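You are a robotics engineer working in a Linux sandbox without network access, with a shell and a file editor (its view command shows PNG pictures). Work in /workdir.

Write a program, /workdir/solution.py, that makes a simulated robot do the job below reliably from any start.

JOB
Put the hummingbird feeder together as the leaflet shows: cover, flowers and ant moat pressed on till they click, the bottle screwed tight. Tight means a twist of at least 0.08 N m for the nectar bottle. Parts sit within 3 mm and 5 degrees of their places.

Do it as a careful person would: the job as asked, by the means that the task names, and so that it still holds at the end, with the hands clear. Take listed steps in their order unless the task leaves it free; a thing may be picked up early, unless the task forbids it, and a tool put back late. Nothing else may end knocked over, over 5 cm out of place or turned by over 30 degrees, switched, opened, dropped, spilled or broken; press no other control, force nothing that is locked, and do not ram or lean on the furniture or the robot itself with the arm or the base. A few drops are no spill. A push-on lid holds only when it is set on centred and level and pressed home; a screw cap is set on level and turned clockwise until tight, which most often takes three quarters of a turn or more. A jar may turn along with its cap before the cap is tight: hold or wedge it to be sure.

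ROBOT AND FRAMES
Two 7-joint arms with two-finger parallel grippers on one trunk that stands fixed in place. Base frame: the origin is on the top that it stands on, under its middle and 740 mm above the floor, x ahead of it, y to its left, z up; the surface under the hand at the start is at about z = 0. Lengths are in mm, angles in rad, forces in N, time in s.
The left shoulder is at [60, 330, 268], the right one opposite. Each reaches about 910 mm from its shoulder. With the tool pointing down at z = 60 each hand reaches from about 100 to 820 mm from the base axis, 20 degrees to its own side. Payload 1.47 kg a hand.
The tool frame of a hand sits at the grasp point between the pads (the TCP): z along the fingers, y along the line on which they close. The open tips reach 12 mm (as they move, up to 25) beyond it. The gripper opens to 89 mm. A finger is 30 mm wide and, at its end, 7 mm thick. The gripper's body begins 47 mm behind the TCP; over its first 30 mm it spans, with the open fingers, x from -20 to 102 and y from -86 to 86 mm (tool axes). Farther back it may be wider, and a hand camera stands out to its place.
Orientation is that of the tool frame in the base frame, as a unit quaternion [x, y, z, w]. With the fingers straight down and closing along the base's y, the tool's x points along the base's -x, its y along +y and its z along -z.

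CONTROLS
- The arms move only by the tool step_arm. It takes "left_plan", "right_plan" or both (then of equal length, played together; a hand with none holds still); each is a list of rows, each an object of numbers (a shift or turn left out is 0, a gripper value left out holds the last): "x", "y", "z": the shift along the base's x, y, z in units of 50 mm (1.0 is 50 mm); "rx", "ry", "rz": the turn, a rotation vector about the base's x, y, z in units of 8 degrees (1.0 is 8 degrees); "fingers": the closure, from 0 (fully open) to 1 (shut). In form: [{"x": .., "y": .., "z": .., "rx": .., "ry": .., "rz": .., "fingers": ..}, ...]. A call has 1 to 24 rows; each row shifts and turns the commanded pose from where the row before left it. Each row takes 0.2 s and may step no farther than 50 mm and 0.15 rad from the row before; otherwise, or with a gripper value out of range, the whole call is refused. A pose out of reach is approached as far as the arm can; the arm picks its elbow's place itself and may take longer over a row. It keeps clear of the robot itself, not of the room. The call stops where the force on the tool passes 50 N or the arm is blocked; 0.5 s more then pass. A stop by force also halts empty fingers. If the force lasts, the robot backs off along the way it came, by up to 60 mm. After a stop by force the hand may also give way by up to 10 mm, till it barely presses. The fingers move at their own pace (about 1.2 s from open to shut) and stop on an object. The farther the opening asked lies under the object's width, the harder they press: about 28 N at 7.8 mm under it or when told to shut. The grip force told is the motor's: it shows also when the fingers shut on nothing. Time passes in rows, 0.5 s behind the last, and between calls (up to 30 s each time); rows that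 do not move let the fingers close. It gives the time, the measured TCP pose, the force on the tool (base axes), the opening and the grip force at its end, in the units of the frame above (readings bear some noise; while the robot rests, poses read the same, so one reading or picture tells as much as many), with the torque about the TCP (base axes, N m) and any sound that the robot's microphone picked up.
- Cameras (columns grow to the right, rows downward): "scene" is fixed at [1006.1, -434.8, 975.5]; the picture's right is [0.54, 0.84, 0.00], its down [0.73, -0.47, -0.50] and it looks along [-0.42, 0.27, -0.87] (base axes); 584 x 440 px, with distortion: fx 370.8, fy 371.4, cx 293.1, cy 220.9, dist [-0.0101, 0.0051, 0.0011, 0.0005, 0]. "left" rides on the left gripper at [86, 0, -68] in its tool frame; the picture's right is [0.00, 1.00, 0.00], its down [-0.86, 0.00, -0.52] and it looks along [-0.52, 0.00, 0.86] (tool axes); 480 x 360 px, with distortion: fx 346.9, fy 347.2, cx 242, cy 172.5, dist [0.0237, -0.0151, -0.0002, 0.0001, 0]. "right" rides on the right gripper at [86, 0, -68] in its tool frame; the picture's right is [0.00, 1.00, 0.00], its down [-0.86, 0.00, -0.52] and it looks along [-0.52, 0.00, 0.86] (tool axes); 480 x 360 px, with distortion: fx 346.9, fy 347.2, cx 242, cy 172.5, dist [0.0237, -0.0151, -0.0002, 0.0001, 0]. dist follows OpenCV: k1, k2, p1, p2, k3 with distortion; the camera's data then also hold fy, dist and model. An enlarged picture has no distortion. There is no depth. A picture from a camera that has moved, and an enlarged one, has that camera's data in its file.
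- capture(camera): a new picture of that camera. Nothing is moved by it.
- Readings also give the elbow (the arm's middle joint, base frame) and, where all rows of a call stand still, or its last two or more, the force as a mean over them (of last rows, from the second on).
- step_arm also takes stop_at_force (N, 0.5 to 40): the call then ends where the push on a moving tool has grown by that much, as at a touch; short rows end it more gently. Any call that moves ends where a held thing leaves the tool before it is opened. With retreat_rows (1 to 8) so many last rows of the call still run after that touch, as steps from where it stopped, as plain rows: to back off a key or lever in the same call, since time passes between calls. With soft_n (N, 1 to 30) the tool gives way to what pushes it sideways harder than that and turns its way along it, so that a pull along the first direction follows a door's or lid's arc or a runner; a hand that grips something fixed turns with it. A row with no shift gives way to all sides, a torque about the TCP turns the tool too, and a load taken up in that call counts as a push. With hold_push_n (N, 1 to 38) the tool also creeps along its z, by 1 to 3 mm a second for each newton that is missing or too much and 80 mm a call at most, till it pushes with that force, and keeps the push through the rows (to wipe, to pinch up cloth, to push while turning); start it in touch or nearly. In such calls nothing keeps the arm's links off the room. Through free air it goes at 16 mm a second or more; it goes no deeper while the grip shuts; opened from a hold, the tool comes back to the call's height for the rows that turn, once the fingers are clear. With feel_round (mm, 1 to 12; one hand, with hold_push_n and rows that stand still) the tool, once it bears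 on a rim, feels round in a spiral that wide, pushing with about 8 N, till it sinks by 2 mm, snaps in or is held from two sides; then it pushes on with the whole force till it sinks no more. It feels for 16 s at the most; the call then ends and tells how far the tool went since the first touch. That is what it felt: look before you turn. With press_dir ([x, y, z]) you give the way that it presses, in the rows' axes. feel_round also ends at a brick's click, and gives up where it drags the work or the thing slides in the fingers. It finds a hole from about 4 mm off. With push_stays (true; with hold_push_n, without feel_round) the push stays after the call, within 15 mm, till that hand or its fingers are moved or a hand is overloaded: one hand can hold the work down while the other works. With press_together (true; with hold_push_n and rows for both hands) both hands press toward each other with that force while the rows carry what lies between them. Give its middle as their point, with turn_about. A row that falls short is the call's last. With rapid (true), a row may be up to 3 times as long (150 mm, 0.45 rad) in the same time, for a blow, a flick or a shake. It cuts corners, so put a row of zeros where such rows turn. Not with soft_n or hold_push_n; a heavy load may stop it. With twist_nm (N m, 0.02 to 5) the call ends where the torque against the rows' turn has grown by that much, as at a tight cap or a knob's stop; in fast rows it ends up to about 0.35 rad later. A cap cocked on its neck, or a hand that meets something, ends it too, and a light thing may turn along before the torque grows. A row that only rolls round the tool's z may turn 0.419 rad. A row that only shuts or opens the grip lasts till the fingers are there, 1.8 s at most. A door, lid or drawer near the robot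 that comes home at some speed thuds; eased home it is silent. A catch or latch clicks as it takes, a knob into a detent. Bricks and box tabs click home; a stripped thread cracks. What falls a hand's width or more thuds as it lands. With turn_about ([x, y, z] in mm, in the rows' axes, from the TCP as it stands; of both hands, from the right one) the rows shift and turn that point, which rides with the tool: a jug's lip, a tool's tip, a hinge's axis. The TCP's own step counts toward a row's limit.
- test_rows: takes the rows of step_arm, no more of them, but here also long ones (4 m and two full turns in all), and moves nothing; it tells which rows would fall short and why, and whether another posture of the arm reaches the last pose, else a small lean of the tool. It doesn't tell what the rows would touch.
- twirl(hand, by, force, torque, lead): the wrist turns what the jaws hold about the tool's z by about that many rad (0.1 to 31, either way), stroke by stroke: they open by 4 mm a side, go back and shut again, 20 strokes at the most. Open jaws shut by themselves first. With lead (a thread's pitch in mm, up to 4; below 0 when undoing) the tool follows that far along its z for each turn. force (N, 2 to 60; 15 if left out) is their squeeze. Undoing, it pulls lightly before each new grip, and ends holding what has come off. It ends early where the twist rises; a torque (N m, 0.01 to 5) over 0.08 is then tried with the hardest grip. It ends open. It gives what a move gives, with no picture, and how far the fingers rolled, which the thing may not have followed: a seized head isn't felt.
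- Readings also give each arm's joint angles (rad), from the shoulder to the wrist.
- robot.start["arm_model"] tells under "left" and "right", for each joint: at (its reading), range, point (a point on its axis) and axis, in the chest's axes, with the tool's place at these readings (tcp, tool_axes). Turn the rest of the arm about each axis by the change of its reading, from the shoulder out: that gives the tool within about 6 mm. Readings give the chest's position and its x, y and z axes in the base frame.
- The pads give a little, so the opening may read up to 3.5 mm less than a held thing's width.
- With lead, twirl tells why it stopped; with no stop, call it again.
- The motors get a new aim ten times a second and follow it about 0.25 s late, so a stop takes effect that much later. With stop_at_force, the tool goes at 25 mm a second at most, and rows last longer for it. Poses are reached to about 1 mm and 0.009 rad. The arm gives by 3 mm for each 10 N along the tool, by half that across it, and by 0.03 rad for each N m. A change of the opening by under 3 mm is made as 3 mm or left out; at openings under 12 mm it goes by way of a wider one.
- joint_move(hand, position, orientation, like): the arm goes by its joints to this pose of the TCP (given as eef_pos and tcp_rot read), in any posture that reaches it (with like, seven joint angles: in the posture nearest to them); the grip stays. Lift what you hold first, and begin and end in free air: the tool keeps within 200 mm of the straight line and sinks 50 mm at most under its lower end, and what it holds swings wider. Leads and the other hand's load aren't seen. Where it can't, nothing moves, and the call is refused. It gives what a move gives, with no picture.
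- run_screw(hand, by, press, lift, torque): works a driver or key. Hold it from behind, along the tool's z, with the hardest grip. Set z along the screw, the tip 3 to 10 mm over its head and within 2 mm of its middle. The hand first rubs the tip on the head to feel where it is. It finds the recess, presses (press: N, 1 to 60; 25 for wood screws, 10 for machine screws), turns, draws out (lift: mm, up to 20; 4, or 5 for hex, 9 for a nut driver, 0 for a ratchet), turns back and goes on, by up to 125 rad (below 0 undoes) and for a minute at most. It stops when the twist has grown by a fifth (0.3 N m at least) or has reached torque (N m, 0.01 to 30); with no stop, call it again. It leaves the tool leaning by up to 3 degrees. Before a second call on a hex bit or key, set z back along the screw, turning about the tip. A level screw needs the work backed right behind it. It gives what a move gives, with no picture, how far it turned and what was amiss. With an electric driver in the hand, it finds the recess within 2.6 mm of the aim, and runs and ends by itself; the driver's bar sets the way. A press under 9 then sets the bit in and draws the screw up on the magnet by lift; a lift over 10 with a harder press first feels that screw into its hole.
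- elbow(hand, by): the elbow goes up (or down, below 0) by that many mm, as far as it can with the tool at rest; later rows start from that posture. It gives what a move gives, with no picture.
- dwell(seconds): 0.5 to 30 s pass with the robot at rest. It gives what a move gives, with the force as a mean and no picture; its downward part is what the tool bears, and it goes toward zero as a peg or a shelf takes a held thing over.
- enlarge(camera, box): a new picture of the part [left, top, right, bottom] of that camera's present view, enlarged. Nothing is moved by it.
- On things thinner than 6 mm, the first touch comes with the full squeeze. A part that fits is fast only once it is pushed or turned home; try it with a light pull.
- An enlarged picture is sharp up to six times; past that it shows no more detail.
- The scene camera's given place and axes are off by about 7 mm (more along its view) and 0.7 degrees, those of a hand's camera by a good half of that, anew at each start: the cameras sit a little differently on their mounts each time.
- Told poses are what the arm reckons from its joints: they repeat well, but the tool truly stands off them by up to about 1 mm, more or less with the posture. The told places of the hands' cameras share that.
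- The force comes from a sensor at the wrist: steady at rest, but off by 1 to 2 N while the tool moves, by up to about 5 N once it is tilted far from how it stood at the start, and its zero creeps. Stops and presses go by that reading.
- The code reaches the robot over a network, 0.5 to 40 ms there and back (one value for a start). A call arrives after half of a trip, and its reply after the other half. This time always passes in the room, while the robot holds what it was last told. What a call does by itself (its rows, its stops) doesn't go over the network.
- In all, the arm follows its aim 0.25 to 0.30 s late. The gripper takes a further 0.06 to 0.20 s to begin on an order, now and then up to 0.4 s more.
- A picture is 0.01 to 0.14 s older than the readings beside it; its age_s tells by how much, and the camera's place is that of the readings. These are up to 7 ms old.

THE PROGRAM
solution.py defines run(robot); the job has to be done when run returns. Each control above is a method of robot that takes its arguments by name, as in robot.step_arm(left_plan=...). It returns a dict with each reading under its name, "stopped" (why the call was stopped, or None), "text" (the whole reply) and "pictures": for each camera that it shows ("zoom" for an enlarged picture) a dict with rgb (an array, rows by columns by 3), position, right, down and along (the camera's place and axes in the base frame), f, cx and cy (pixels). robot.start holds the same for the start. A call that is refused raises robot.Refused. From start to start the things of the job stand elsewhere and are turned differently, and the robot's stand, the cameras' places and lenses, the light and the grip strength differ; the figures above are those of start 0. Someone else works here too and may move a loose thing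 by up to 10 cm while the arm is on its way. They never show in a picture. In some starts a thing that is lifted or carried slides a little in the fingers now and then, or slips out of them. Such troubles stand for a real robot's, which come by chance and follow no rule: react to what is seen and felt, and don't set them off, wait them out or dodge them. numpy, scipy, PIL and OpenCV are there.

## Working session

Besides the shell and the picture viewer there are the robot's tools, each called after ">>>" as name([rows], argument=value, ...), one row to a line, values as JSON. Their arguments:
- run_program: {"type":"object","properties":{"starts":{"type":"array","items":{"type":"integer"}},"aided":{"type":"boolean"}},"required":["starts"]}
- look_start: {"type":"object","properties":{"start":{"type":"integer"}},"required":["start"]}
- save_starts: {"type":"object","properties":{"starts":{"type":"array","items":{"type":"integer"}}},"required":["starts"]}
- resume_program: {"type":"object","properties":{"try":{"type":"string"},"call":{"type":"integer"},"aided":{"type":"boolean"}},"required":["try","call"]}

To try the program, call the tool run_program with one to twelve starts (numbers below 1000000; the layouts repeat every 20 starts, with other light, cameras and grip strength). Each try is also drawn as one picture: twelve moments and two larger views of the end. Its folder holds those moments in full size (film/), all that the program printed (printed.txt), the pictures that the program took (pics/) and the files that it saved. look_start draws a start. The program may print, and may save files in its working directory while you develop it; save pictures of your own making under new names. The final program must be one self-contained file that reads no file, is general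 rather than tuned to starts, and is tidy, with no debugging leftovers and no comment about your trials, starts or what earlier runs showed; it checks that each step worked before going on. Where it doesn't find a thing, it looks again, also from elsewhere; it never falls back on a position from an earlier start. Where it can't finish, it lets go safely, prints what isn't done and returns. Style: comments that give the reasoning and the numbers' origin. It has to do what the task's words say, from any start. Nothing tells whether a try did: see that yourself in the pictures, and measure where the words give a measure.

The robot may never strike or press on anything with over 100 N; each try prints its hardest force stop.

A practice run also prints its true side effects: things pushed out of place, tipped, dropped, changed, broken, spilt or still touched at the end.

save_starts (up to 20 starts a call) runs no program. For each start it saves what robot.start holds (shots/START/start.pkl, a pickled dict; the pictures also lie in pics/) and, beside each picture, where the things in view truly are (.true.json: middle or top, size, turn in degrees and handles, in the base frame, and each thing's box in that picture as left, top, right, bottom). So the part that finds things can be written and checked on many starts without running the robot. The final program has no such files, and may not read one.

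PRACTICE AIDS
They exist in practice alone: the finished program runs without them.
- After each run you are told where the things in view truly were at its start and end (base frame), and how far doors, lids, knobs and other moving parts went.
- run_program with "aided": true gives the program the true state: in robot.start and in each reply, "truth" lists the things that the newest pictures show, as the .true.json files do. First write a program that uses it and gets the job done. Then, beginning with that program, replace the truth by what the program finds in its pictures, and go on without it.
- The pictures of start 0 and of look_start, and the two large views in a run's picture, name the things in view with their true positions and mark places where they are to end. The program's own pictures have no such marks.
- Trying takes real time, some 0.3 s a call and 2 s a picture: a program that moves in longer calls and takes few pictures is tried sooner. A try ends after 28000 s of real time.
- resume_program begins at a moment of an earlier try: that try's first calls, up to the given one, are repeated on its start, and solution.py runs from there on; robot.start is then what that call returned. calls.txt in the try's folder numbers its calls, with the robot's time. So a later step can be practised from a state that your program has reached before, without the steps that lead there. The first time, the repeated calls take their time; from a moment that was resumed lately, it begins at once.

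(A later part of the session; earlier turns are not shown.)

```bash
cd /workdir; cat src/36_find.py src/40_rig.py
```

```text
# ---------------------------------------------------------------- finding things on the table

REACHED = (-330, -930), (1030, 930)  # the corners of all that the arms can get at
CELL = 20.0
TALL = 75.0  # no part stands this high on the table


def stereo_points(first, second):
    """Points in the room from two views side by side, wherever both show the same marking."""
    right = unit(second.at - first.at)
    along = unit(first.axes[:, 2] - first.axes[:, 2] @ right * right)
    span, focal = 96, first.focal[0]  # 96 px of disparity reach as near as 220 mm
    columns, rows = np.meshgrid(np.arange(-span, first.size[0]), np.arange(first.size[1]))
    rays = (along + (columns[..., None] - first.middle[0]) / focal * right
            + (rows[..., None] - first.middle[1]) / focal * np.cross(along, right))
    greys = [view.sample(view.logs.mean(-1), view.project(view.at + 500 * rays)) for view in (first, second)]
    matcher = cv2.StereoSGBM_create(0, span, 7, 200, 1200, 1, 0, 15, 80, 1)
    shift = matcher.compute(*(np.clip((grey - 2.4) * 80, 0, 255).astype('u1') for grey in greys)) / 16
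    slopes = [cv2.Sobel(grey, cv2.CV_32F, 1, 0) / 8 for grey in
              (greys[0], first.sample(greys[1], np.dstack([columns + span - shift, rows])))]
    both, one, two = (cv2.blur(a * b, (7, 7)) for a, b in (slopes, slopes[:1] * 2, slopes[1:] * 2))
    good = (shift > 5) & (np.abs(slopes[0]) > 0.03) & (both > 0.9 * np.sqrt(np.abs(one * two)))
    points = first.at + rays[good] * focal * length(second.at - first.at) / shift[good, None]
    return points[first.shows(points, 6) & second.shows(points, 6)]


def leaflet_corners(points):
    """The corners of the sloping plane that holds most of the tall points, from the table up."""
    points = points[:: max(1, len(points) // 4000)]
    random, best = np.random.default_rng(0), np.zeros(len(points), bool)
    for _ in range(300 if len(points) > 300 else 0):
        first = points[random.integers(len(points))]
        near = np.linalg.norm(points - first, axis=1) < 300
        normal = unit(np.cross(*(random.choice(points[near], 2) - first)))
        on_it = near & (np.abs((points - first) @ normal) < 7)
        if 0.25 < abs(normal[2]) < 0.93 and on_it.sum() > best.sum() and points[on_it, 2].std() > 15:
            best = on_it
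    if not best.any():
        return None
    for _ in range(2):
        middle = points[best].mean(0)
        normal = np.linalg.svd(points[best] - middle, full_matrices=False)[2][2]
        best = (np.abs((points - middle) @ normal) < 8) & (np.linalg.norm(points - middle, axis=1) < 300)
    across = unit(np.cross(Z, normal))
    up = np.cross(normal, across)
    # The print ends about 12 mm short of the card's edges.
    left, right = np.percentile((points[best] - middle) @ across, (0.5, 99.5)) + (-15, 15)
    top = np.percentile((points[best] - middle) @ up, 99.5) + 20
    return np.array([middle + a * across + b * up for a, b in
                     ((left, -middle[2] / up[2]), (right, -middle[2] / up[2]), (right, top), (left, top))])


def leaflet_columns(corners):
    """Columns under the card and under its stand, which reaches 25 mm past the upper edge."""
    across, up = corners[1] - corners[0], corners[3] - corners[0]
    wide, deep, radius = length(across), length(up[:2]), 14
    return np.array([(*(corners[0] + across * a / wide + up * b / deep)[:2], radius, up[2] * min(b + 6, deep) / deep)
                     for a in np.linspace(radius - 3, wide - radius + 3, int(wide / 18))
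                     for b in np.arange(radius - 3, deep + 25 - radius / 2, 16)])


def cell_columns(points):
    """Columns over the cells that hold many points and have such neighbours: no chance matches."""
    cells, which, counts = np.unique(np.round(points[:, :2] / CELL), axis=0, return_inverse=True, return_counts=True)
    columns = np.array([(*cells[i] * CELL, CELL * 0.7, np.sort(points[which.ravel() == i, 2])[-6] + 10)
                        for i in np.flatnonzero(counts >= 15)]).reshape(-1, 4)
    alike = (np.abs(columns[:, None] - columns) < (1.5 * CELL, 1.5 * CELL, 1, 90)).all(-1)
    return columns[alike.sum(1) >= 3]


def tall_things(pairs):
    """The leaflet's corners, if it was seen, and columns for it and for all else that is tall."""
    points = np.vstack([stereo_points(*pair) for pair in pairs])
    points = points[(points[:, 2] > TALL) & ((points[:, :2] > REACHED[0]) & (points[:, :2] < REACHED[1])).all(1)]
    robot = np.vstack([MAST_BALLS] + [pairs[0][0].balls[hand][:5] for hand in HANDS])
    points = points[ball_gaps(points[:, None], 0, robot) > 45]
    corners = leaflet_corners(points)
    if corners is None:
        return None, cell_columns(points)
    card = leaflet_columns(corners)
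    rest = cell_columns(points)
    beside = np.linalg.norm(rest[:, None, :2] - card[:, :2], axis=-1).min(1, initial=99) > 2 * CELL
    return corners, np.vstack([card, rest[beside]])


def dark_lines(dark):
    """Of a map of darkness with pixels of about 4 mm, what is narrow: not the floor or a shadow."""
    return np.minimum(cv2.morphologyEx(dark, cv2.MORPH_TOPHAT, np.ones((11, 11), 'u1')) / 0.1, 1)


class TopView:
    """Views straightened onto a plane at about the parts' height and blended into one map."""

    STEP = 4.0

    def __init__(self, views, leaflet, low, high, height=18.0):
        x, y = np.meshgrid(*(np.arange(a, b, self.STEP) for a, b in zip(low, high)))
        self.points = np.dstack([x, y, np.full(x.shape, height)])
        self.views, self.weights, self.maps = views, [], {}
        for view in views:
            printed = np.zeros(view.rgb.shape[:2], 'u1')
            if leaflet is not None:
                # The leaflet's pictures show the same parts. Only what is before the camera is drawn.
                steps = np.linspace(0, 1, 30)[:, None]
                rim = np.vstack([a + steps * (b - a) for a, b in zip(leaflet, np.roll(leaflet, 1, 0))])
                if (view.depth(rim) > 30).sum() > 3:
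                    fill(printed, view.project(rim[view.depth(rim) > 30]))
            seen = view.shows(self.points) & (view.sample(printed, view.project(self.points)) == 0)
            self.weights.append((seen * (500 / np.linalg.norm(self.points - view.at, axis=-1)) ** 4).astype('f4'))
        self.seen = (sum(self.weights) > 0.05).astype('f4')

    def blend(self, colour):
        if colour not in self.maps:
            total = sum(weight * view.sample(view.colour(colour), view.project(self.points))
                        for view, weight in zip(self.views, self.weights))
            image = total / (sum(self.weights) + 1e-6) * self.seen
            self.maps[colour] = dark_lines(image) if colour == 'dark' else image
        return self.maps[colour]

    def vouch_for(self, place, radius):
        """Lets the surroundings of a place count as table, whatever their colour."""
        near = np.linalg.norm((self.points - place)[..., :2], axis=-1) < radius
        self.maps['grey'] = np.maximum(self.blend('grey'), near * self.seen)

    def band(self, image, inner, outer, least_seen, half=0.0, angle=0.0):
        """Round each place, the mean of an image between two distances from a line 2 half long.
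        Where less than the least share of that band was seen, the unseen counts as zero."""
        steps = np.arange(-int((half + outer) / self.STEP), int((half + outer) / self.STEP) + 1) * self.STEP
        u, v = turn(-angle * Z)[:2, :2] @ np.reshape(np.meshgrid(steps, steps), (2, -1))
        distance = np.hypot(np.maximum(np.abs(u) - half, 0), v).reshape(len(steps), -1)
        kernel = ((distance >= inner) & (distance <= outer)).astype('f4')
        total, seen = (cv2.filter2D(each, -1, kernel / kernel.sum(), borderType=cv2.BORDER_CONSTANT)
                       for each in (image, self.seen))
        return total / np.maximum(seen, least_seen)

    def places(self, bands, half=0.0):
        """The spots (score, place, angle) that best match a pattern of bands (colour, inner and
        outer radius, weight), best first. Only those with grey round them are on this table."""
        angles = around(2 + 2 * int(half / 4))[:1 + int(half / 4)]
        scores = np.array([sum(weight * self.band(self.blend(colour), inner, outer, 0.6 if weight > 0 else 0.2, half, angle)
                               for colour, inner, outer, weight in bands) for angle in angles])
        size = bands[0][2]
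        best = scores.max(0) * np.clip(self.band(self.blend('grey'), size + 15, size + 60, 0.33) / 0.45, 0, 1)
        spots = []
        while best.max() > 0.12 and len(spots) < 8:
            at = np.unravel_index(best.argmax(), best.shape)
            spots.append((float(best[at]), self.points[at], angles[scores[(slice(None), *at)].argmax()]))
            best[np.linalg.norm(self.points - self.points[at], axis=-1) < 2 * size + half] = 0
        return spots


def silhouette_guesses(shape, rests, view, near, within):
    """Slides the shape's silhouette in each resting pose over the picture, up to within mm from a
    place. Returns the poses where they cover most of the colour and least else, best first."""
    shrink = min(1.0, 48 / (shape.size * view.pixels_per_mm(near)))
    colour, hidden = (cv2.resize(image, None, fx=shrink, fy=shrink, interpolation=cv2.INTER_AREA)
                      for image in (view.colour(shape.colour), view.robot_mask))
    gain = np.where(hidden, -0.1, (dark_lines(colour) if shape.colour == 'dark' else colour) - 0.5).astype('f4')
    pixel, slide, half = view.project(near), int(within * view.pixels_per_mm(near) * shrink) + 1, 34
    corner = np.round(pixel * shrink) - half - slide
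    window = cv2.warpAffine(gain, np.c_[np.eye(2), -corner], (2 * (half + slide) + 1,) * 2, borderValue=-0.2)
    guesses = []
    for rest in rests:
        height = shape.middle(rest)[2]
        at = view.ground(pixel, height) - rest[1] @ shape.centre
        stamp = np.zeros((2 * half + 1,) * 2, 'u1')
        for piece in shape.screens:
            fill(stamp, (view.project(at + piece @ rest[1].T) - pixel) * shrink + half)
        scores = cv2.matchTemplate(window, stamp.astype('f4'), cv2.TM_CCORR)
        _, score, _, best = cv2.minMaxLoc(scores)
        centre = view.ground((corner + best + half + 0.5) / shrink - 0.5, height)
        guesses.append((score, (centre - rest[1] @ shape.centre, rest[1])))
    return [pose for _, pose in sorted(guesses, key=lambda guess: -guess[0])]


def tilt_of(pose):
    return angle_between(pose[1][:, 2], Z)


def measure(shape, guess, view, floors):
    """Fits a thing that lies about. floors(place) gives the heights that it can lie on there.

    One picture tells distance and a slight tilt poorly. So the thing is taken to rest on a floor
    as guessed, unless it fits clearly better leaning, or even lying on something unknown."""
    loose, share = fit(shape, guess, [view], (8, 8, 3, 0.12, 0.12, 0.3))
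    found = [(loose, share - 0.2)]
    for (at, rotation), lean, doubt in ((guess, 0.003, 0.0), (loose, 0.03, 0.1)):
        middle = at + rotation @ shape.centre
        for floor in floors(middle):
            height = shape.middle(shape.standing(rotation, middle, floor))[2]
            start = shape.standing(rotation, view.ground(view.project(middle), height), floor)
            pose, share = fit(shape, start, [view], (8, 8, 0.4, lean, lean, 0.3))
            found.append((pose, share - doubt))
    return best_of(found)


def measure_held(shape, guess, view):
    """Fits a held thing, in the tool frame. It counts as slid only if that fits clearly better."""
    def fitted(start, slack, reaches):
        pose, share = fit(shape, compose(view.tool, start), [view], slack, reaches, view.tool[1])
        return compose(invert(view.tool), pose), share

    firm = fitted(guess, (1.5, 0.5, 1.5, 0.005, 0.02, 0.02), (3, 2, 1.2))
    if firm[1] > 0.93:
        return firm
    pads = (tip_reach(view.width) - 10) * Z
    slides = [(5 * way, np.eye(3)) for way in (0 * X, X, -X, Z, -Z)]
    slides += [(pads - turn(by * Y) @ pads, turn(by * Y)) for by in both_ways(0.15, 0.35)]
    slack = 4, 1, 4, 0.03, 0.15, 0.05
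    slid = best_of(fitted(compose(slide, guess), slack, (8, 5, 3, 2, 1.2)) for slide in slides)
    return slid if slid[1] > firm[1] + 0.07 else firm


def shown_share(shape, pose, view):
    return view.shows(pose[0] + contour(shape, pose, view, 4)[0] @ pose[1].T).mean()


def recognise(kind, view, near, floors, within=35):
    """The pose and share of the best fit to a part that lies within some mm of a place. A fit that
    is mostly hidden counts for less: a few stray edges would bear it out."""
    guesses = []
    for rests in kind.rests:
        poses = [kind.shape.standing(rest, near, max(floors(near))) for rest in rests]
        guesses += silhouette_guesses(kind.shape, poses, view, near, within)[:kind.tries]

    def judged(guess):
        pose, share = measure(kind.shape, guess, view, floors)
        return pose, share * min(1, shown_share(kind.shape, pose, view) / 0.6)

    best = best_of(map(judged, guesses))
    if kind.shape.stripes:  # they look the same end for end
        flipped = 2 * np.vstack(kind.shape.stripes).mean(0), turn(np.pi * X)
        best = best_of([best, judged(compose(best[0], flipped))])
    return best


def spokes_turned(pose, view):
    """The ring's pose with its x axis along one of its six spokes, which the outline doesn't show."""
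    points = pose[0] + circle(74, 11, 180) @ pose[1].T
    light = view.sample(view.logs.max(-1), view.project(points)[None])[0]
    thin = np.clip(np.minimum(np.roll(light, 3), np.roll(light, -3)) - light, 0, 0.3) * view.shows(points)
    return pose[0], pose[1] @ turn(np.angle(thin @ np.exp(6j * around(180))) / 6 * Z)


# ---------------------------------------------------------------- moving and looking

# In transit the hand stays over all that may lie on the table unseen.
UNSEEN = np.array([[0, 0, 5000, 45.0]])


def other(hand):
    return 'left' if hand == 'right' else 'right'


def outward(hand):
    return np.sign(SHOULDER[hand][1])


def from_shoulder(hand, places):
    return np.linalg.norm((places - SHOULDER[hand])[..., :2], axis=-1)


def camera_pose(at, along):
    """The tool pose that puts its camera at a place, looking along a way, with the picture level."""
    along = unit(along)
    right = unit(np.cross(Z, along))
    return compose((at, np.c_[right, np.cross(along, right), along]), invert(CAMERA_MOUNT))


def drawn_back(pose, by):
    return shifted(pose, -by * pose[1][:, 2])


class Rig:
    """The robot with its latest readings and what is known to be in its way. One arm works at a
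    time; the other waits, folded up high."""

    def __init__(self, robot):
        self.robot, self.now, self.parked = robot, dict(robot.start), set()
        self.clicked = False  # whether a click was heard since a part was last brought to its seat
        self.correction = {hand: NO_CORRECTION for hand in HANDS}
        self.calibration = {hand: 0.0 for hand in HANDS}
        self.mount = {hand: compose(invert(self.pose(hand)), told_pose(robot.start['pictures'][hand]))
                      for hand in HANDS}
        self.load = {hand: NO_BALLS for hand in HANDS}
        self.waiting = {hand: self.balls(hand)[:5] for hand in HANDS}  # each arm as last parked
        self.trail = {hand: [] for hand in HANDS}  # the postures that each arm has gone through
        self.obstacles = {}
        # No wall stands within these discs (x, y, radius): round the mast, round the arms' feet,
        # which need this room to turn, round the hands as they started and straight ahead.
        self.free = [(0, 0, 125), (480, 0, 250)]
        for hand in HANDS:
            self.free += [(*SHOULDER[hand][:2], 190), (*self.pose(hand)[0][:2], 120), (400, 300 * outward(hand), 200)]

    def call(self, control, **arguments):
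        reply = getattr(self.robot, control)(**arguments)
        self.now.update(reply)
        self.clicked |= 'snap' in str(reply.get('heard'))
        return reply

    def pose(self, hand):
        return np.array(self.now[hand + '_eef_pos']), Rotation.from_quat(self.now[hand + '_tcp_rot']).as_matrix()

    def joints(self, hand):
        return np.array(self.now[hand + '_joint angles'])

    def width(self, hand):
        return self.now[hand + '_gripper_width']

    def twist(self, hand):
        return self.now[hand + '_wrist_torque'][2]

    def weight(self, hand):
        """What the hand bears at rest, but for the sensor's offset."""
        return -self.call('dwell', seconds=0.5)[hand + '_force'][2]

    def balls(self, hand):
        (at, rotation), load = self.pose(hand), self.load[hand]
        return np.vstack([robot_balls(hand, self.joints(hand), self.width(hand)),
                          np.c_[at + load[:, :3] @ rotation.T, load[:, 3]]])

    def space(self, hand, width=None, without=None, extra=NO_BALLS, loaded=True, planning=False):
        """The room for one arm. For planning, the other arm counts as parked."""
        columns = [extra] + [each for thing, each in self.obstacles.items() if thing is not without]
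        second = self.waiting[other(hand)] if planning else self.balls(other(hand))
        fixed = np.vstack([MAST_BALLS, second])
        return Space(hand, self.width(hand) if width is None else width, np.vstack(columns), fixed,
                     np.array(self.free, float), self.load[hand] if loaded else NO_BALLS)

    def free_hands(self, place):
        """The empty hands, first the one that is handier for a place or is at work already."""
        return sorted((hand for hand in HANDS if not len(self.load[hand])), key=lambda hand: (
            max(abs(from_shoulder(hand, place) - 420), 130) + 100 * (hand in self.parked)))

    def use(self, hand):
        self.park(other(hand))
        self.parked.discard(hand)

    def park(self, hand):
        if hand not in self.parked:
            options = [(out, yaw) for out in (0.9, 0.45, 0.0) for yaw in around(6)]
            ways = [[(SHOULDER[hand] + 210 * heading(out * outward(hand)) + 290 * Z, turn(yaw * Z) @ DOWN)]
                    for out, yaw in options]
            self.reach(hand, ways, np.array([1 - out for out, _ in options]))
            self.parked.add(hand)
            self.waiting[hand] = self.balls(hand)

    def reach(self, hand, ways, extra_costs=0.0, space=None, least_gap=0.0):
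        """Travels to the first pose of the cheapest of the ways and returns that way's index."""
        costs, joints = (space or self.space(hand)).postures(ways, self.joints(hand), least_gap)
        costs = costs + extra_costs
        order = [int(i) for i in np.argsort(costs) if np.isfinite(costs[i])]
        for count, spare, search in ((4, 12, False), (1, 12, True), (4, 5, False), (3, 3, True)):
            for i in order[:count]:
                legs = self.space(hand, extra=UNSEEN).path(self.joints(hand), joints[i],
                                                           self.trail[hand][-6:], spare, search)
                if legs and all(self.leg(hand, each) for each in legs):
                    return i
        raise NoWay(f'the {hand} hand finds no way there')

    def leg(self, hand, joints, splits=2):
        """Goes by the joints to a posture. False if the robot refuses that."""
        position, rotation = tool_at(hand, joints)
        try:
            reply = self.call('joint_move', hand=hand, position=position.tolist(), like=joints.tolist(),
                              orientation=Rotation.from_matrix(rotation).as_quat().tolist())
        except self.robot.Refused:
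            # A leg that bulges too far from the straight line is refused; its halves bulge less.
            middle = (self.joints(hand) + joints) / 2
            return splits > 0 and self.leg(hand, middle, splits - 1) and self.leg(hand, joints, splits - 1)
        if reply['stopped']:
            raise Failed(f'the {hand} arm was stopped: {reply["stopped"]}')
        self.trail[hand].append(joints)
        return True

    def step(self, hand, rows, **options):
        """Plays rows and says why they were stopped, if they were."""
        return self.call('step_arm', **{hand + '_plan': rows}, **options)['stopped']

    def rows(self, hand, pose):
        at, rotation = self.pose(hand)
        shift, spin = pose[0] - at, turn_between(rotation, pose[1])
        count = int(np.ceil(max(length(shift) / 30, length(spin) / 0.12, 1)))
        values = np.r_[shift / 50, np.degrees(spin) / 8] / count
        return [dict(zip(('x', 'y', 'z', 'rx', 'ry', 'rz'), values.tolist()))] * min(count, 24)

    def line(self, hand, pose):
        stopped = self.step(hand, self.rows(hand, pose))
        if stopped:
            raise Failed(f'the {hand} arm was stopped: {stopped}')

    def feel(self, hand, pose, force=3.5):
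        """Goes straight to a pose unless it touches something. Returns how far short it ended."""
        self.step(hand, self.rows(hand, pose), stop_at_force=force)
        return length(pose[0] - self.pose(hand)[0])

    def push(self, hand, force):
        """Bears straight down with a force, which lasts till the next move."""
        self.step(hand, [{}] * 2, hold_push_n=force, press_dir=[0, 0, -1])

    def roll(self, hand, angle, step, **options):
        """Turns the hand about the upright, clockwise from above, in rows of at most step rad."""
        count = min(int(abs(angle) / step) + 1, 24)
        return self.step(hand, [{'rz': -np.degrees(np.clip(angle / count, -step, step)) / 8}] * count, **options)

    def spin(self, hand):
        """The last joint's angle, counted clockwise from above when the fingers point down."""
        return self.joints(hand)[6] * SENSE[hand][6]

    def free_roll(self, hand, without):
        """The least and the most spin to which the hand can roll from where it is."""
        spins = np.linspace(-2.9, 2.9, 59)
        joints = np.tile(self.joints(hand), (len(spins), 1))
        joints[:, 6] = spins * SENSE[hand][6]
        blocked = spins[self.space(hand, without=without).gaps(joints) < 3]
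        first = blocked[blocked < self.spin(hand)].max(initial=-3.0) + 0.1
        last = blocked[blocked >= self.spin(hand)].min(initial=3.0) - 0.1
        if last - first < 1.9:
            raise NoWay(f'the {hand} hand has no room to turn')
        return first, last

    def fingers(self, hand, width):
        self.step(hand, [{'fingers': float(np.clip(1 - width / OPEN, 0, 1))}])

    def view_of(self, hand, picture):
        return View(picture, hand, self.correction[hand], {each: self.balls(each) for each in HANDS},
                    self.mount[hand], self.width(hand))

    def capture(self, hand):
        return self.view_of(hand, self.call('capture', camera=hand)['pictures'][hand])

    def enlarge(self, hand, box):
        return self.view_of(hand, self.call('enlarge', camera=hand, box=[float(b) for b in box])['pictures']['zoom'])

    def close_up(self, hand, point, size):
        """An enlarged picture, at least size mm wide and high, round a point."""
        picture = self.robot.start['pictures'][hand]
        at, axes = compose(compose(self.pose(hand), self.mount[hand]), self.correction[hand])
        x, y, depth = (point - at) @ axes
        high, wide = picture['rgb'].shape[:2]
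        half = vec(wide, high) / 2 * np.clip(picture['f'] * size / max(depth, 1) / high, 1 / 6, 1)
        middle = vec(picture['cx'], picture['cy']) + picture['f'] * vec(x, y) / max(depth, 1)
        middle = np.clip(middle, half, vec(wide, high) - half)
        view = self.enlarge(hand, np.r_[middle - half, middle + half])
        view.far = depth
        return view

    def calibrate(self, hand):
        """Finds how the camera truly sits from where it shows the open fingers, which stand in the
        picture's lower corners. Before a dark background it is tried again at the next stop."""
        if self.calibration[hand] > 0.9 or self.width(hand) < OPEN - 2:
            return
        views = [self.enlarge(hand, box) for box in ((0, 210, 200, 360), (280, 210, 480, 360))]
        for view in views:
            view.robot_mask[:] = 0
        tool, camera = views[0].tool, (views[0].at, views[0].axes)
        # The camera may sit 10 mm off, but the fit only holds on to edges within about 3 mm.
        steps = (0, 4, -4, 8, -8)
        for off in sorted((vec(right, 0, along) for right in steps for along in steps), key=length):
            seen, share = fit(fingers_shape(self.width(hand)), shifted(tool, camera[1] @ off), views,
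                              (4, 4, 4, 0.005, 0.005, 0.005), (7, 5, 3, 2, 1, 0.6), tool[1])
            if share > self.calibration[hand]:
                self.calibration[hand] = share
                self.correction[hand] = compose(invert(views[0].told), compose(tool, compose(invert(seen), camera)))
            if share > 0.9:
                return

    def aim(self, hand, point, distance, spread, shunned=()):
        """Puts the camera at a distance from a point, with a free sight of all within spread mm of
        it, and if it can not from the shunned directions."""
        sides = np.array([heading(yaw) * np.cos(up) + Z * np.sin(up) for yaw in around(12) for up in (1.3, 1.05, 0.8, 0.55)])
        space = self.space(hand)
        steps = np.linspace(0.3, 0.9, 9)
        sight = point + distance * steps[:, None] * sides[:, None]
        widths = spread * (1 - steps)
        blocked = -np.minimum(space.room_gaps(sight, widths), ball_gaps(sight, widths, np.vstack([space.fixed, self.balls(hand)[:5]])))
        costs = 2 * np.abs(np.arcsin(sides[:, 2]) - 1.05) + 0.15 * np.clip(blocked, 0, 40)
        for side in shunned:
            costs += 1.5 * (sides @ side > 0.85)
        return sides[self.reach(hand, [[camera_pose(point + side * distance, -side)] for side in sides], costs, least_gap=12)]
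```

```bash
cd /workdir; cat src/50_table.py
```

```text
# ---------------------------------------------------------------- keeping track of the parts

# Where each hand's camera surveys from, 540 mm up (x, y outward, heading in degrees): ahead, out
# to its own side, back at the robot's feet and across the middle.
SURVEY_STOPS = (400, 250, 12), (370, 250, 100), (590, 260, 180), (380, 400, -90)
NOT_SURVEYED = np.array([[0, 0, 5000, 290.0]])  # higher than the leaflet
SPOTS = np.array([(x, y, 0.0) for x in range(100, 720, 15) for y in range(-450, 451, 15)])


class Part:
    """One thing on the table. Its pose is None while it is missing, and rough till a close view
    bears it out."""

    def __init__(self, kind):
        self.kind, self.shape, self.name = kind, kind.shape, kind.name
        self.pose = self.view = None
        self.last_place = None  # where it was before it went missing
        self.missed_at = []  # where it was looked for in vain
        self.seen_from = []  # the directions of the close looks so far
        self.misses = []  # the hands and grips that were tried on it
        self.tries = self.doubts = 0

    @property
    def place(self):
        return self.shape.middle(self.pose)

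    def doubt(self, why):
        """A picture that doesn't bear the part out stops the work on it. But the light may be at
        fault, so each third time the fingers' touch has to do."""
        self.doubts += 1
        if self.doubts % 3:
            raise Failed(f'the {self.name} {why}')


class Table:
    """Where the parts are, loose or mounted in the feeder, and how they are found again."""

    def __init__(self, rig):
        self.rig, self.leaflet = rig, None
        names = ('basin', 'ring', 'cover', 'bottle', 'moat', 'board') + ('flower',) * 4
        self.parts = [Part(KINDS[name]) for name in names]
        self.basin, self.ring, self.cover, self.bottle, self.moat, self.board = self.parts[:6]
        self.flowers = self.parts[6:]
        self.frame = np.zeros(3), np.eye(3)  # the feeder's foot, with x toward a port of the cover
        self.mounted = {}  # for each part in the feeder, where its foot is in that frame
        self.standing_room = [(0, 0)] + [SHOULDER[hand][:2] for hand in HANDS]

    @property
    def anchor(self):
        """The mounted part that shows best where the feeder is."""
        return [part for part in (self.basin, self.ring, self.cover) if part in self.mounted][-1]

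    def note(self, part, pose, view=None):
        """Records a pose, with the view that bears it out. The feeder moves with a mounted part."""
        if part in self.mounted and pose is not None:
            rotation = self.frame[1]
            if part is self.cover and view is not None:
                # The cover looks the same each quarter turn; the nearest keeps the ports' order.
                turned = azimuth(pose[1][:, 0] @ rotation)
                rotation = turn(((turned + np.pi / 4) % (np.pi / 2) - np.pi / 4) * Z) @ rotation
            self.frame = pose[0] * (1, 1, 0), rotation
            for each, seat in self.mounted.items():
                self.mount(each, seat)
            return
        part.pose, part.view = pose, view
        if pose is not None:
            self.rig.obstacles[part] = part.shape.columns(pose) + (view is None) * vec(0, 0, 5, 5)
        elif part not in self.mounted:
            self.rig.obstacles.pop(part, None)
        if view is not None:
            # Whoever laid the part there had room for a hand round it.
            self.rig.free.append((*part.place[:2], 150))

    def mount(self, part, seat):
        self.mounted[part] = seat
        part.pose = compose(self.frame, (seat, np.eye(3)))
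        self.rig.obstacles[part] = part.shape.columns(part.pose)

    def unmount(self, part):
        del self.mounted[part]
        self.note(part, part.pose)

    def seats(self, part):
        """Where a part can go, in the feeder's frame: on the axis, or in a port that is free."""
        if part not in self.flowers:
            return [part.kind.seat * Z]
        return [port + part.kind.seat * Z for port in PORTS
                if all(length((seat - port)[:2]) > 1 for seat in self.mounted.values())]

    def place_of(self, seat):
        return self.frame[0] + self.frame[1] @ seat

    def floors(self, part):
        """A function that gives the heights on which the part can lie at a place."""
        def heights(place):
            if part in self.mounted:
                return [self.mounted[part][2]]
            raised = []  # heights, each with how far inside its edge the place is
            if self.board.pose is not None and part is not self.board:
                local = (place - self.board.pose[0]) @ self.board.pose[1]
                raised.append((12.0, (vec(172.5, 35) - np.abs(local[:2])).min()))
            if self.cover in self.mounted:
                raised.append((43.0, 63 - length((place - self.frame[0])[:2])))
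            for seat in self.seats(part) if self.mounted else ():
                apart = length((place - self.place_of(seat))[:2])
                raised.append((seat[2] + part.kind.loose, -apart / 2))
            return ([height for height, inside in raised if inside > -10]
                    + [0.0] * all(inside < 10 for _, inside in raised))
        return heights

    def spot_costs(self, places, part, room, ignored=None):
        """How bad places are for setting a part down with room mm round its middle. Both hands
        should get there with the fingers down, and turn all round without meeting what is tall."""
        columns = np.vstack([each for thing, each in self.rig.obstacles.items()
                             if thing is not part and thing is not ignored])
        beside = np.linalg.norm(places[:, None, :2] - columns[:, :2], axis=-1) - columns[:, 2]
        known = np.array(self.standing_room, float)
        shortfalls = (
            (room - beside.min(1, initial=room), 12),
            (part.shape.size / 2 + 10 - beside.min(1, initial=room), 1),
            (175 - beside[:, columns[:, 3] > 100].min(1, initial=175), 15),
            (240 - np.linalg.norm(places, axis=1), 15),  # the mast
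            (50 + outside_by(known[outline_of(known)], places[:, :2]), 20),  # the table's edge
            *((np.abs(from_shoulder(hand, places) - 445) - 155, 25) for hand in HANDS))
        return sum(np.maximum(short, 0) / per_unit for short, per_unit in shortfalls)

    def free_spot(self, part, near, room):
        """The best place a little way from a given one, and its cost."""
        away = np.linalg.norm((SPOTS - near)[:, :2], axis=1)
        costs = self.spot_costs(SPOTS, part, room) + np.abs(away - 70) / 1000
        return SPOTS[costs.argmin()], costs.min()

    def survey(self):
        """Looks over all that the arms can reach, in stereo pairs that also show what is tall."""
        rig, pairs = self.rig, []
        rig.obstacles.setdefault('tall', NOT_SURVEYED)
        for hand in sorted(HANDS, key=lambda each: each in rig.parked):
            rig.use(hand)
            stops = [(vec(x, y * outward(hand), 540), np.radians(way * outward(hand)))
                     for x, y, way in SURVEY_STOPS]
            while stops:
                poses = [camera_pose(at, heading(way + aside) * 0.62 - Z * 0.79)
                         for at, way in stops for aside in (0, 0.25, -0.25)]
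                ways = [[shifted(pose, side * 30 * pose[1][:, 1]) for side in sides]
                        for pose in poses for sides in ((1, -1), (-1, 1))]
                try:
                    choice = rig.reach(hand, ways, np.tile([0, 0, 0.6, 0.6, 0.6, 0.6], len(stops)))
                except NoWay:
                    break  # the other stops overlap these
                rig.calibrate(hand)
                first = rig.capture(hand)
                rig.line(hand, ways[choice][1])
                pairs.append((first, rig.capture(hand)))
                del stops[choice // 6]
        if not pairs:
            raise Failed('no camera gets a view of the table')
        if not self.mounted:
            self.leaflet, rig.obstacles['tall'] = tall_things(pairs)
            if self.leaflet is not None:
                self.standing_room += [corner[:2] for corner in self.leaflet[:2]]
        return [view for pair in pairs for view in pair]

    def take_stock(self):
        views = self.survey()
        self.spot(views, [part for part in self.parts if part.pose is None])
        if self.board.pose is not None:
            sockets = self.board.place + SOCKETS @ self.board.pose[1].T
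            views.sort(key=lambda view: -view.shows(sockets).sum() * view.pixels_per_mm(sockets[1]))
            self.refine_board(views[:3], (14, 10, 6, 4, 3))

    def refine_board(self, views, reaches):
        (at, rotation), slack = self.board.pose, (10, 10, 0.2, 0.002, 0.002, 0.05)
        pose, share = best_of(fit(BOARD, (at, rotation @ turn(end * Z)), views, slack, reaches)
                              for end in (0, np.pi))
        if share > self.board.kind.enough:
            self.note(self.board, pose, views[0])

    def spot(self, views, parts, bounds=REACHED):
        """Gives each missing part the best place in the views that nothing else explains."""
        alike = {part.shape.colour for part in parts if part not in self.mounted}
        for view in views:
            for each in self.mounted:
                if each.shape.colour in alike and each.pose is not None:
                    view.hide(each.shape, each.pose, 6)
        top = TopView(views, self.leaflet, *bounds)
        if self.mounted:
            top.vouch_for(self.frame[0], 100)
        places = {kind: top.places(kind.pattern, kind.half) for kind in {each.kind for each in parts}}
        for part in parts:
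            def merit(found):
                score, place, _ = found
                for each in self.parts:
                    if (each.pose is not None and each not in self.mounted
                            and each.shape.colour == part.shape.colour
                            and length((each.place - place)[:2]) < each.shape.size / 2):
                        score -= 1 if each.kind is part.kind or each.view is not None else 0.3
                return score - self.is_mounted_at(part, place, 45)

            def rank(found):
                return merit(found) - 0.25 * sum(length((at - found[1])[:2]) < 30 for at in part.missed_at)

            best = max((found for found in places[part.kind] if merit(found) > 0.33), key=rank, default=None)
            if best is not None:
                self.guess(part, best[1], turn(best[2] * Z) @ part.kind.rests[0][0])
                self.standing_room.append(best[1][:2])

    def is_mounted_at(self, part, place, within):
        """Whether another part of its kind sits in the feeder there. To pull at that one would lift
        the whole feeder."""
        return any(each.kind is part.kind and each is not part and length((self.place_of(seat) - place)[:2]) < within
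                   for each, seat in self.mounted.items())

    def guess(self, part, place, rotation):
        self.note(part, part.shape.standing(rotation, place, max(self.floors(part)(place))))

    def look_at(self, place, distance, spread, shunned=()):
        """Aims an empty hand's camera at a place. Returns the hand and the side it looks from."""
        for hand in self.rig.free_hands(place):
            self.rig.use(hand)
            for farther in (1, 1.5, 2.2):
                try:
                    return hand, self.rig.aim(hand, place, distance * farther, spread, shunned)
                except NoWay:
                    continue
        raise NoWay('no camera gets a view of that place')

    def searches(self, part):
        """Views in which to seek a missing part, each with the corners of what they show well: twice
        from higher up over its last place, then of the whole table, for a few guesses."""
        sides = []
        for _ in range(0 if part.last_place is None else 2):
            hand, side = self.look_at(part.last_place, 400, 100, sides)
            sides.append(side)
            yield [self.rig.capture(hand)], (part.last_place[:2] - 330, part.last_place[:2] + 330)
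        yield from [(self.survey(), REACHED)] * 4

    def locate(self, part):
        """Looks closely at a part, and seeks it if it isn't where it was."""
        if part.pose is not None:
            part.last_place = part.place * (1, 1, 0)
            if self.study(part):
                return
        if part in self.flowers and any(each in self.mounted for each in self.flowers):
            self.locate(self.cover)  # to tell it from those in the feeder, which may have shifted
        for views, bounds in self.searches(part):
            self.spot(views, [part], bounds)
            if part.pose is not None and self.study(part):
                return
        raise Failed(f'the {part.name} is nowhere to be seen')

    def study(self, part):
        """Takes a close look at a part, and at what lies so near that the fingers must mind it."""
        size = part.shape.size
        hand, side = self.look_at(part.place, 165 + 0.55 * size, size / 2, part.seen_from[-2:])
        part.seen_from.append(side)
        if not self.identify(part, hand):
            part.missed_at.append(part.place)
            self.note(part, None)
            return False
        for each in self.parts:
            if each.pose is not None and each.view is None and each not in self.mounted:
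                columns = self.rig.obstacles[each]
                gaps = np.linalg.norm(columns[:, :2] - part.place[:2], axis=1) - columns[:, 2]
                if gaps.min() < size / 2 + 30:
                    self.identify(each, hand)
        return True

    def close_up(self, part, hand, margin):
        """A picture of a part without what stands before it, is mounted over it or looks like it."""
        view = self.rig.close_up(hand, part.place, part.shape.size + margin)
        order = list(self.mounted)
        rank = order.index(part) if part in order else len(order)
        for each in self.parts:
            if each is part or each.pose is None or (each.view is None and each not in order):
                continue
            if each.kind is part.kind or each in order[rank:]:
                view.hide(each.shape, each.pose)
            elif part not in order or each not in order:
                view.hide(each.shape, each.pose, before=part.place)
        return view

    def identify(self, part, hand):
        """Finds a part's pose anew in a picture from where the hand is."""
        view = self.close_up(part, hand, 60)
        if part is self.board:
            return self.refine_board([view], (8, 5, 3, 2))
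        pose, share = recognise(part.kind, view, part.place, self.floors(part))
        return self.accept(part, spokes_turned(pose, view) if part is self.ring else pose, share, view)

    def confirm(self, part, hand):
        """Sees that a loose part is still as it was, if enough of it shows from where the hand is."""
        view = self.close_up(part, hand, 50)
        return shown_share(part.shape, part.pose, view) < 0.35 or self.accept(
            part, *measure(part.shape, part.pose, view, self.floors(part)), view)

    def track(self, hand, held=None):
        """Measures where the feeder is now, looking past the part that the hand holds."""
        anchor = self.anchor
        if anchor.pose is None:
            return False
        view = self.close_up(anchor, hand, 20)
        if held is not None:
            view.hide(held.part.shape, compose(view.tool, held.pose))
        found = fit(anchor.shape, anchor.pose, [view], (6, 6, 0.3, 0.003, 0.003, 0.15),
                    (12, 8, 5, 3, 2, 1.2))
        return self.accept(anchor, *found, view)

    def accept(self, part, pose, share, view):
        good = share > part.kind.enough and not self.is_mounted_at(part, part.shape.middle(pose), 22)
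        if good:
            self.note(part, pose, view)
        return good
```

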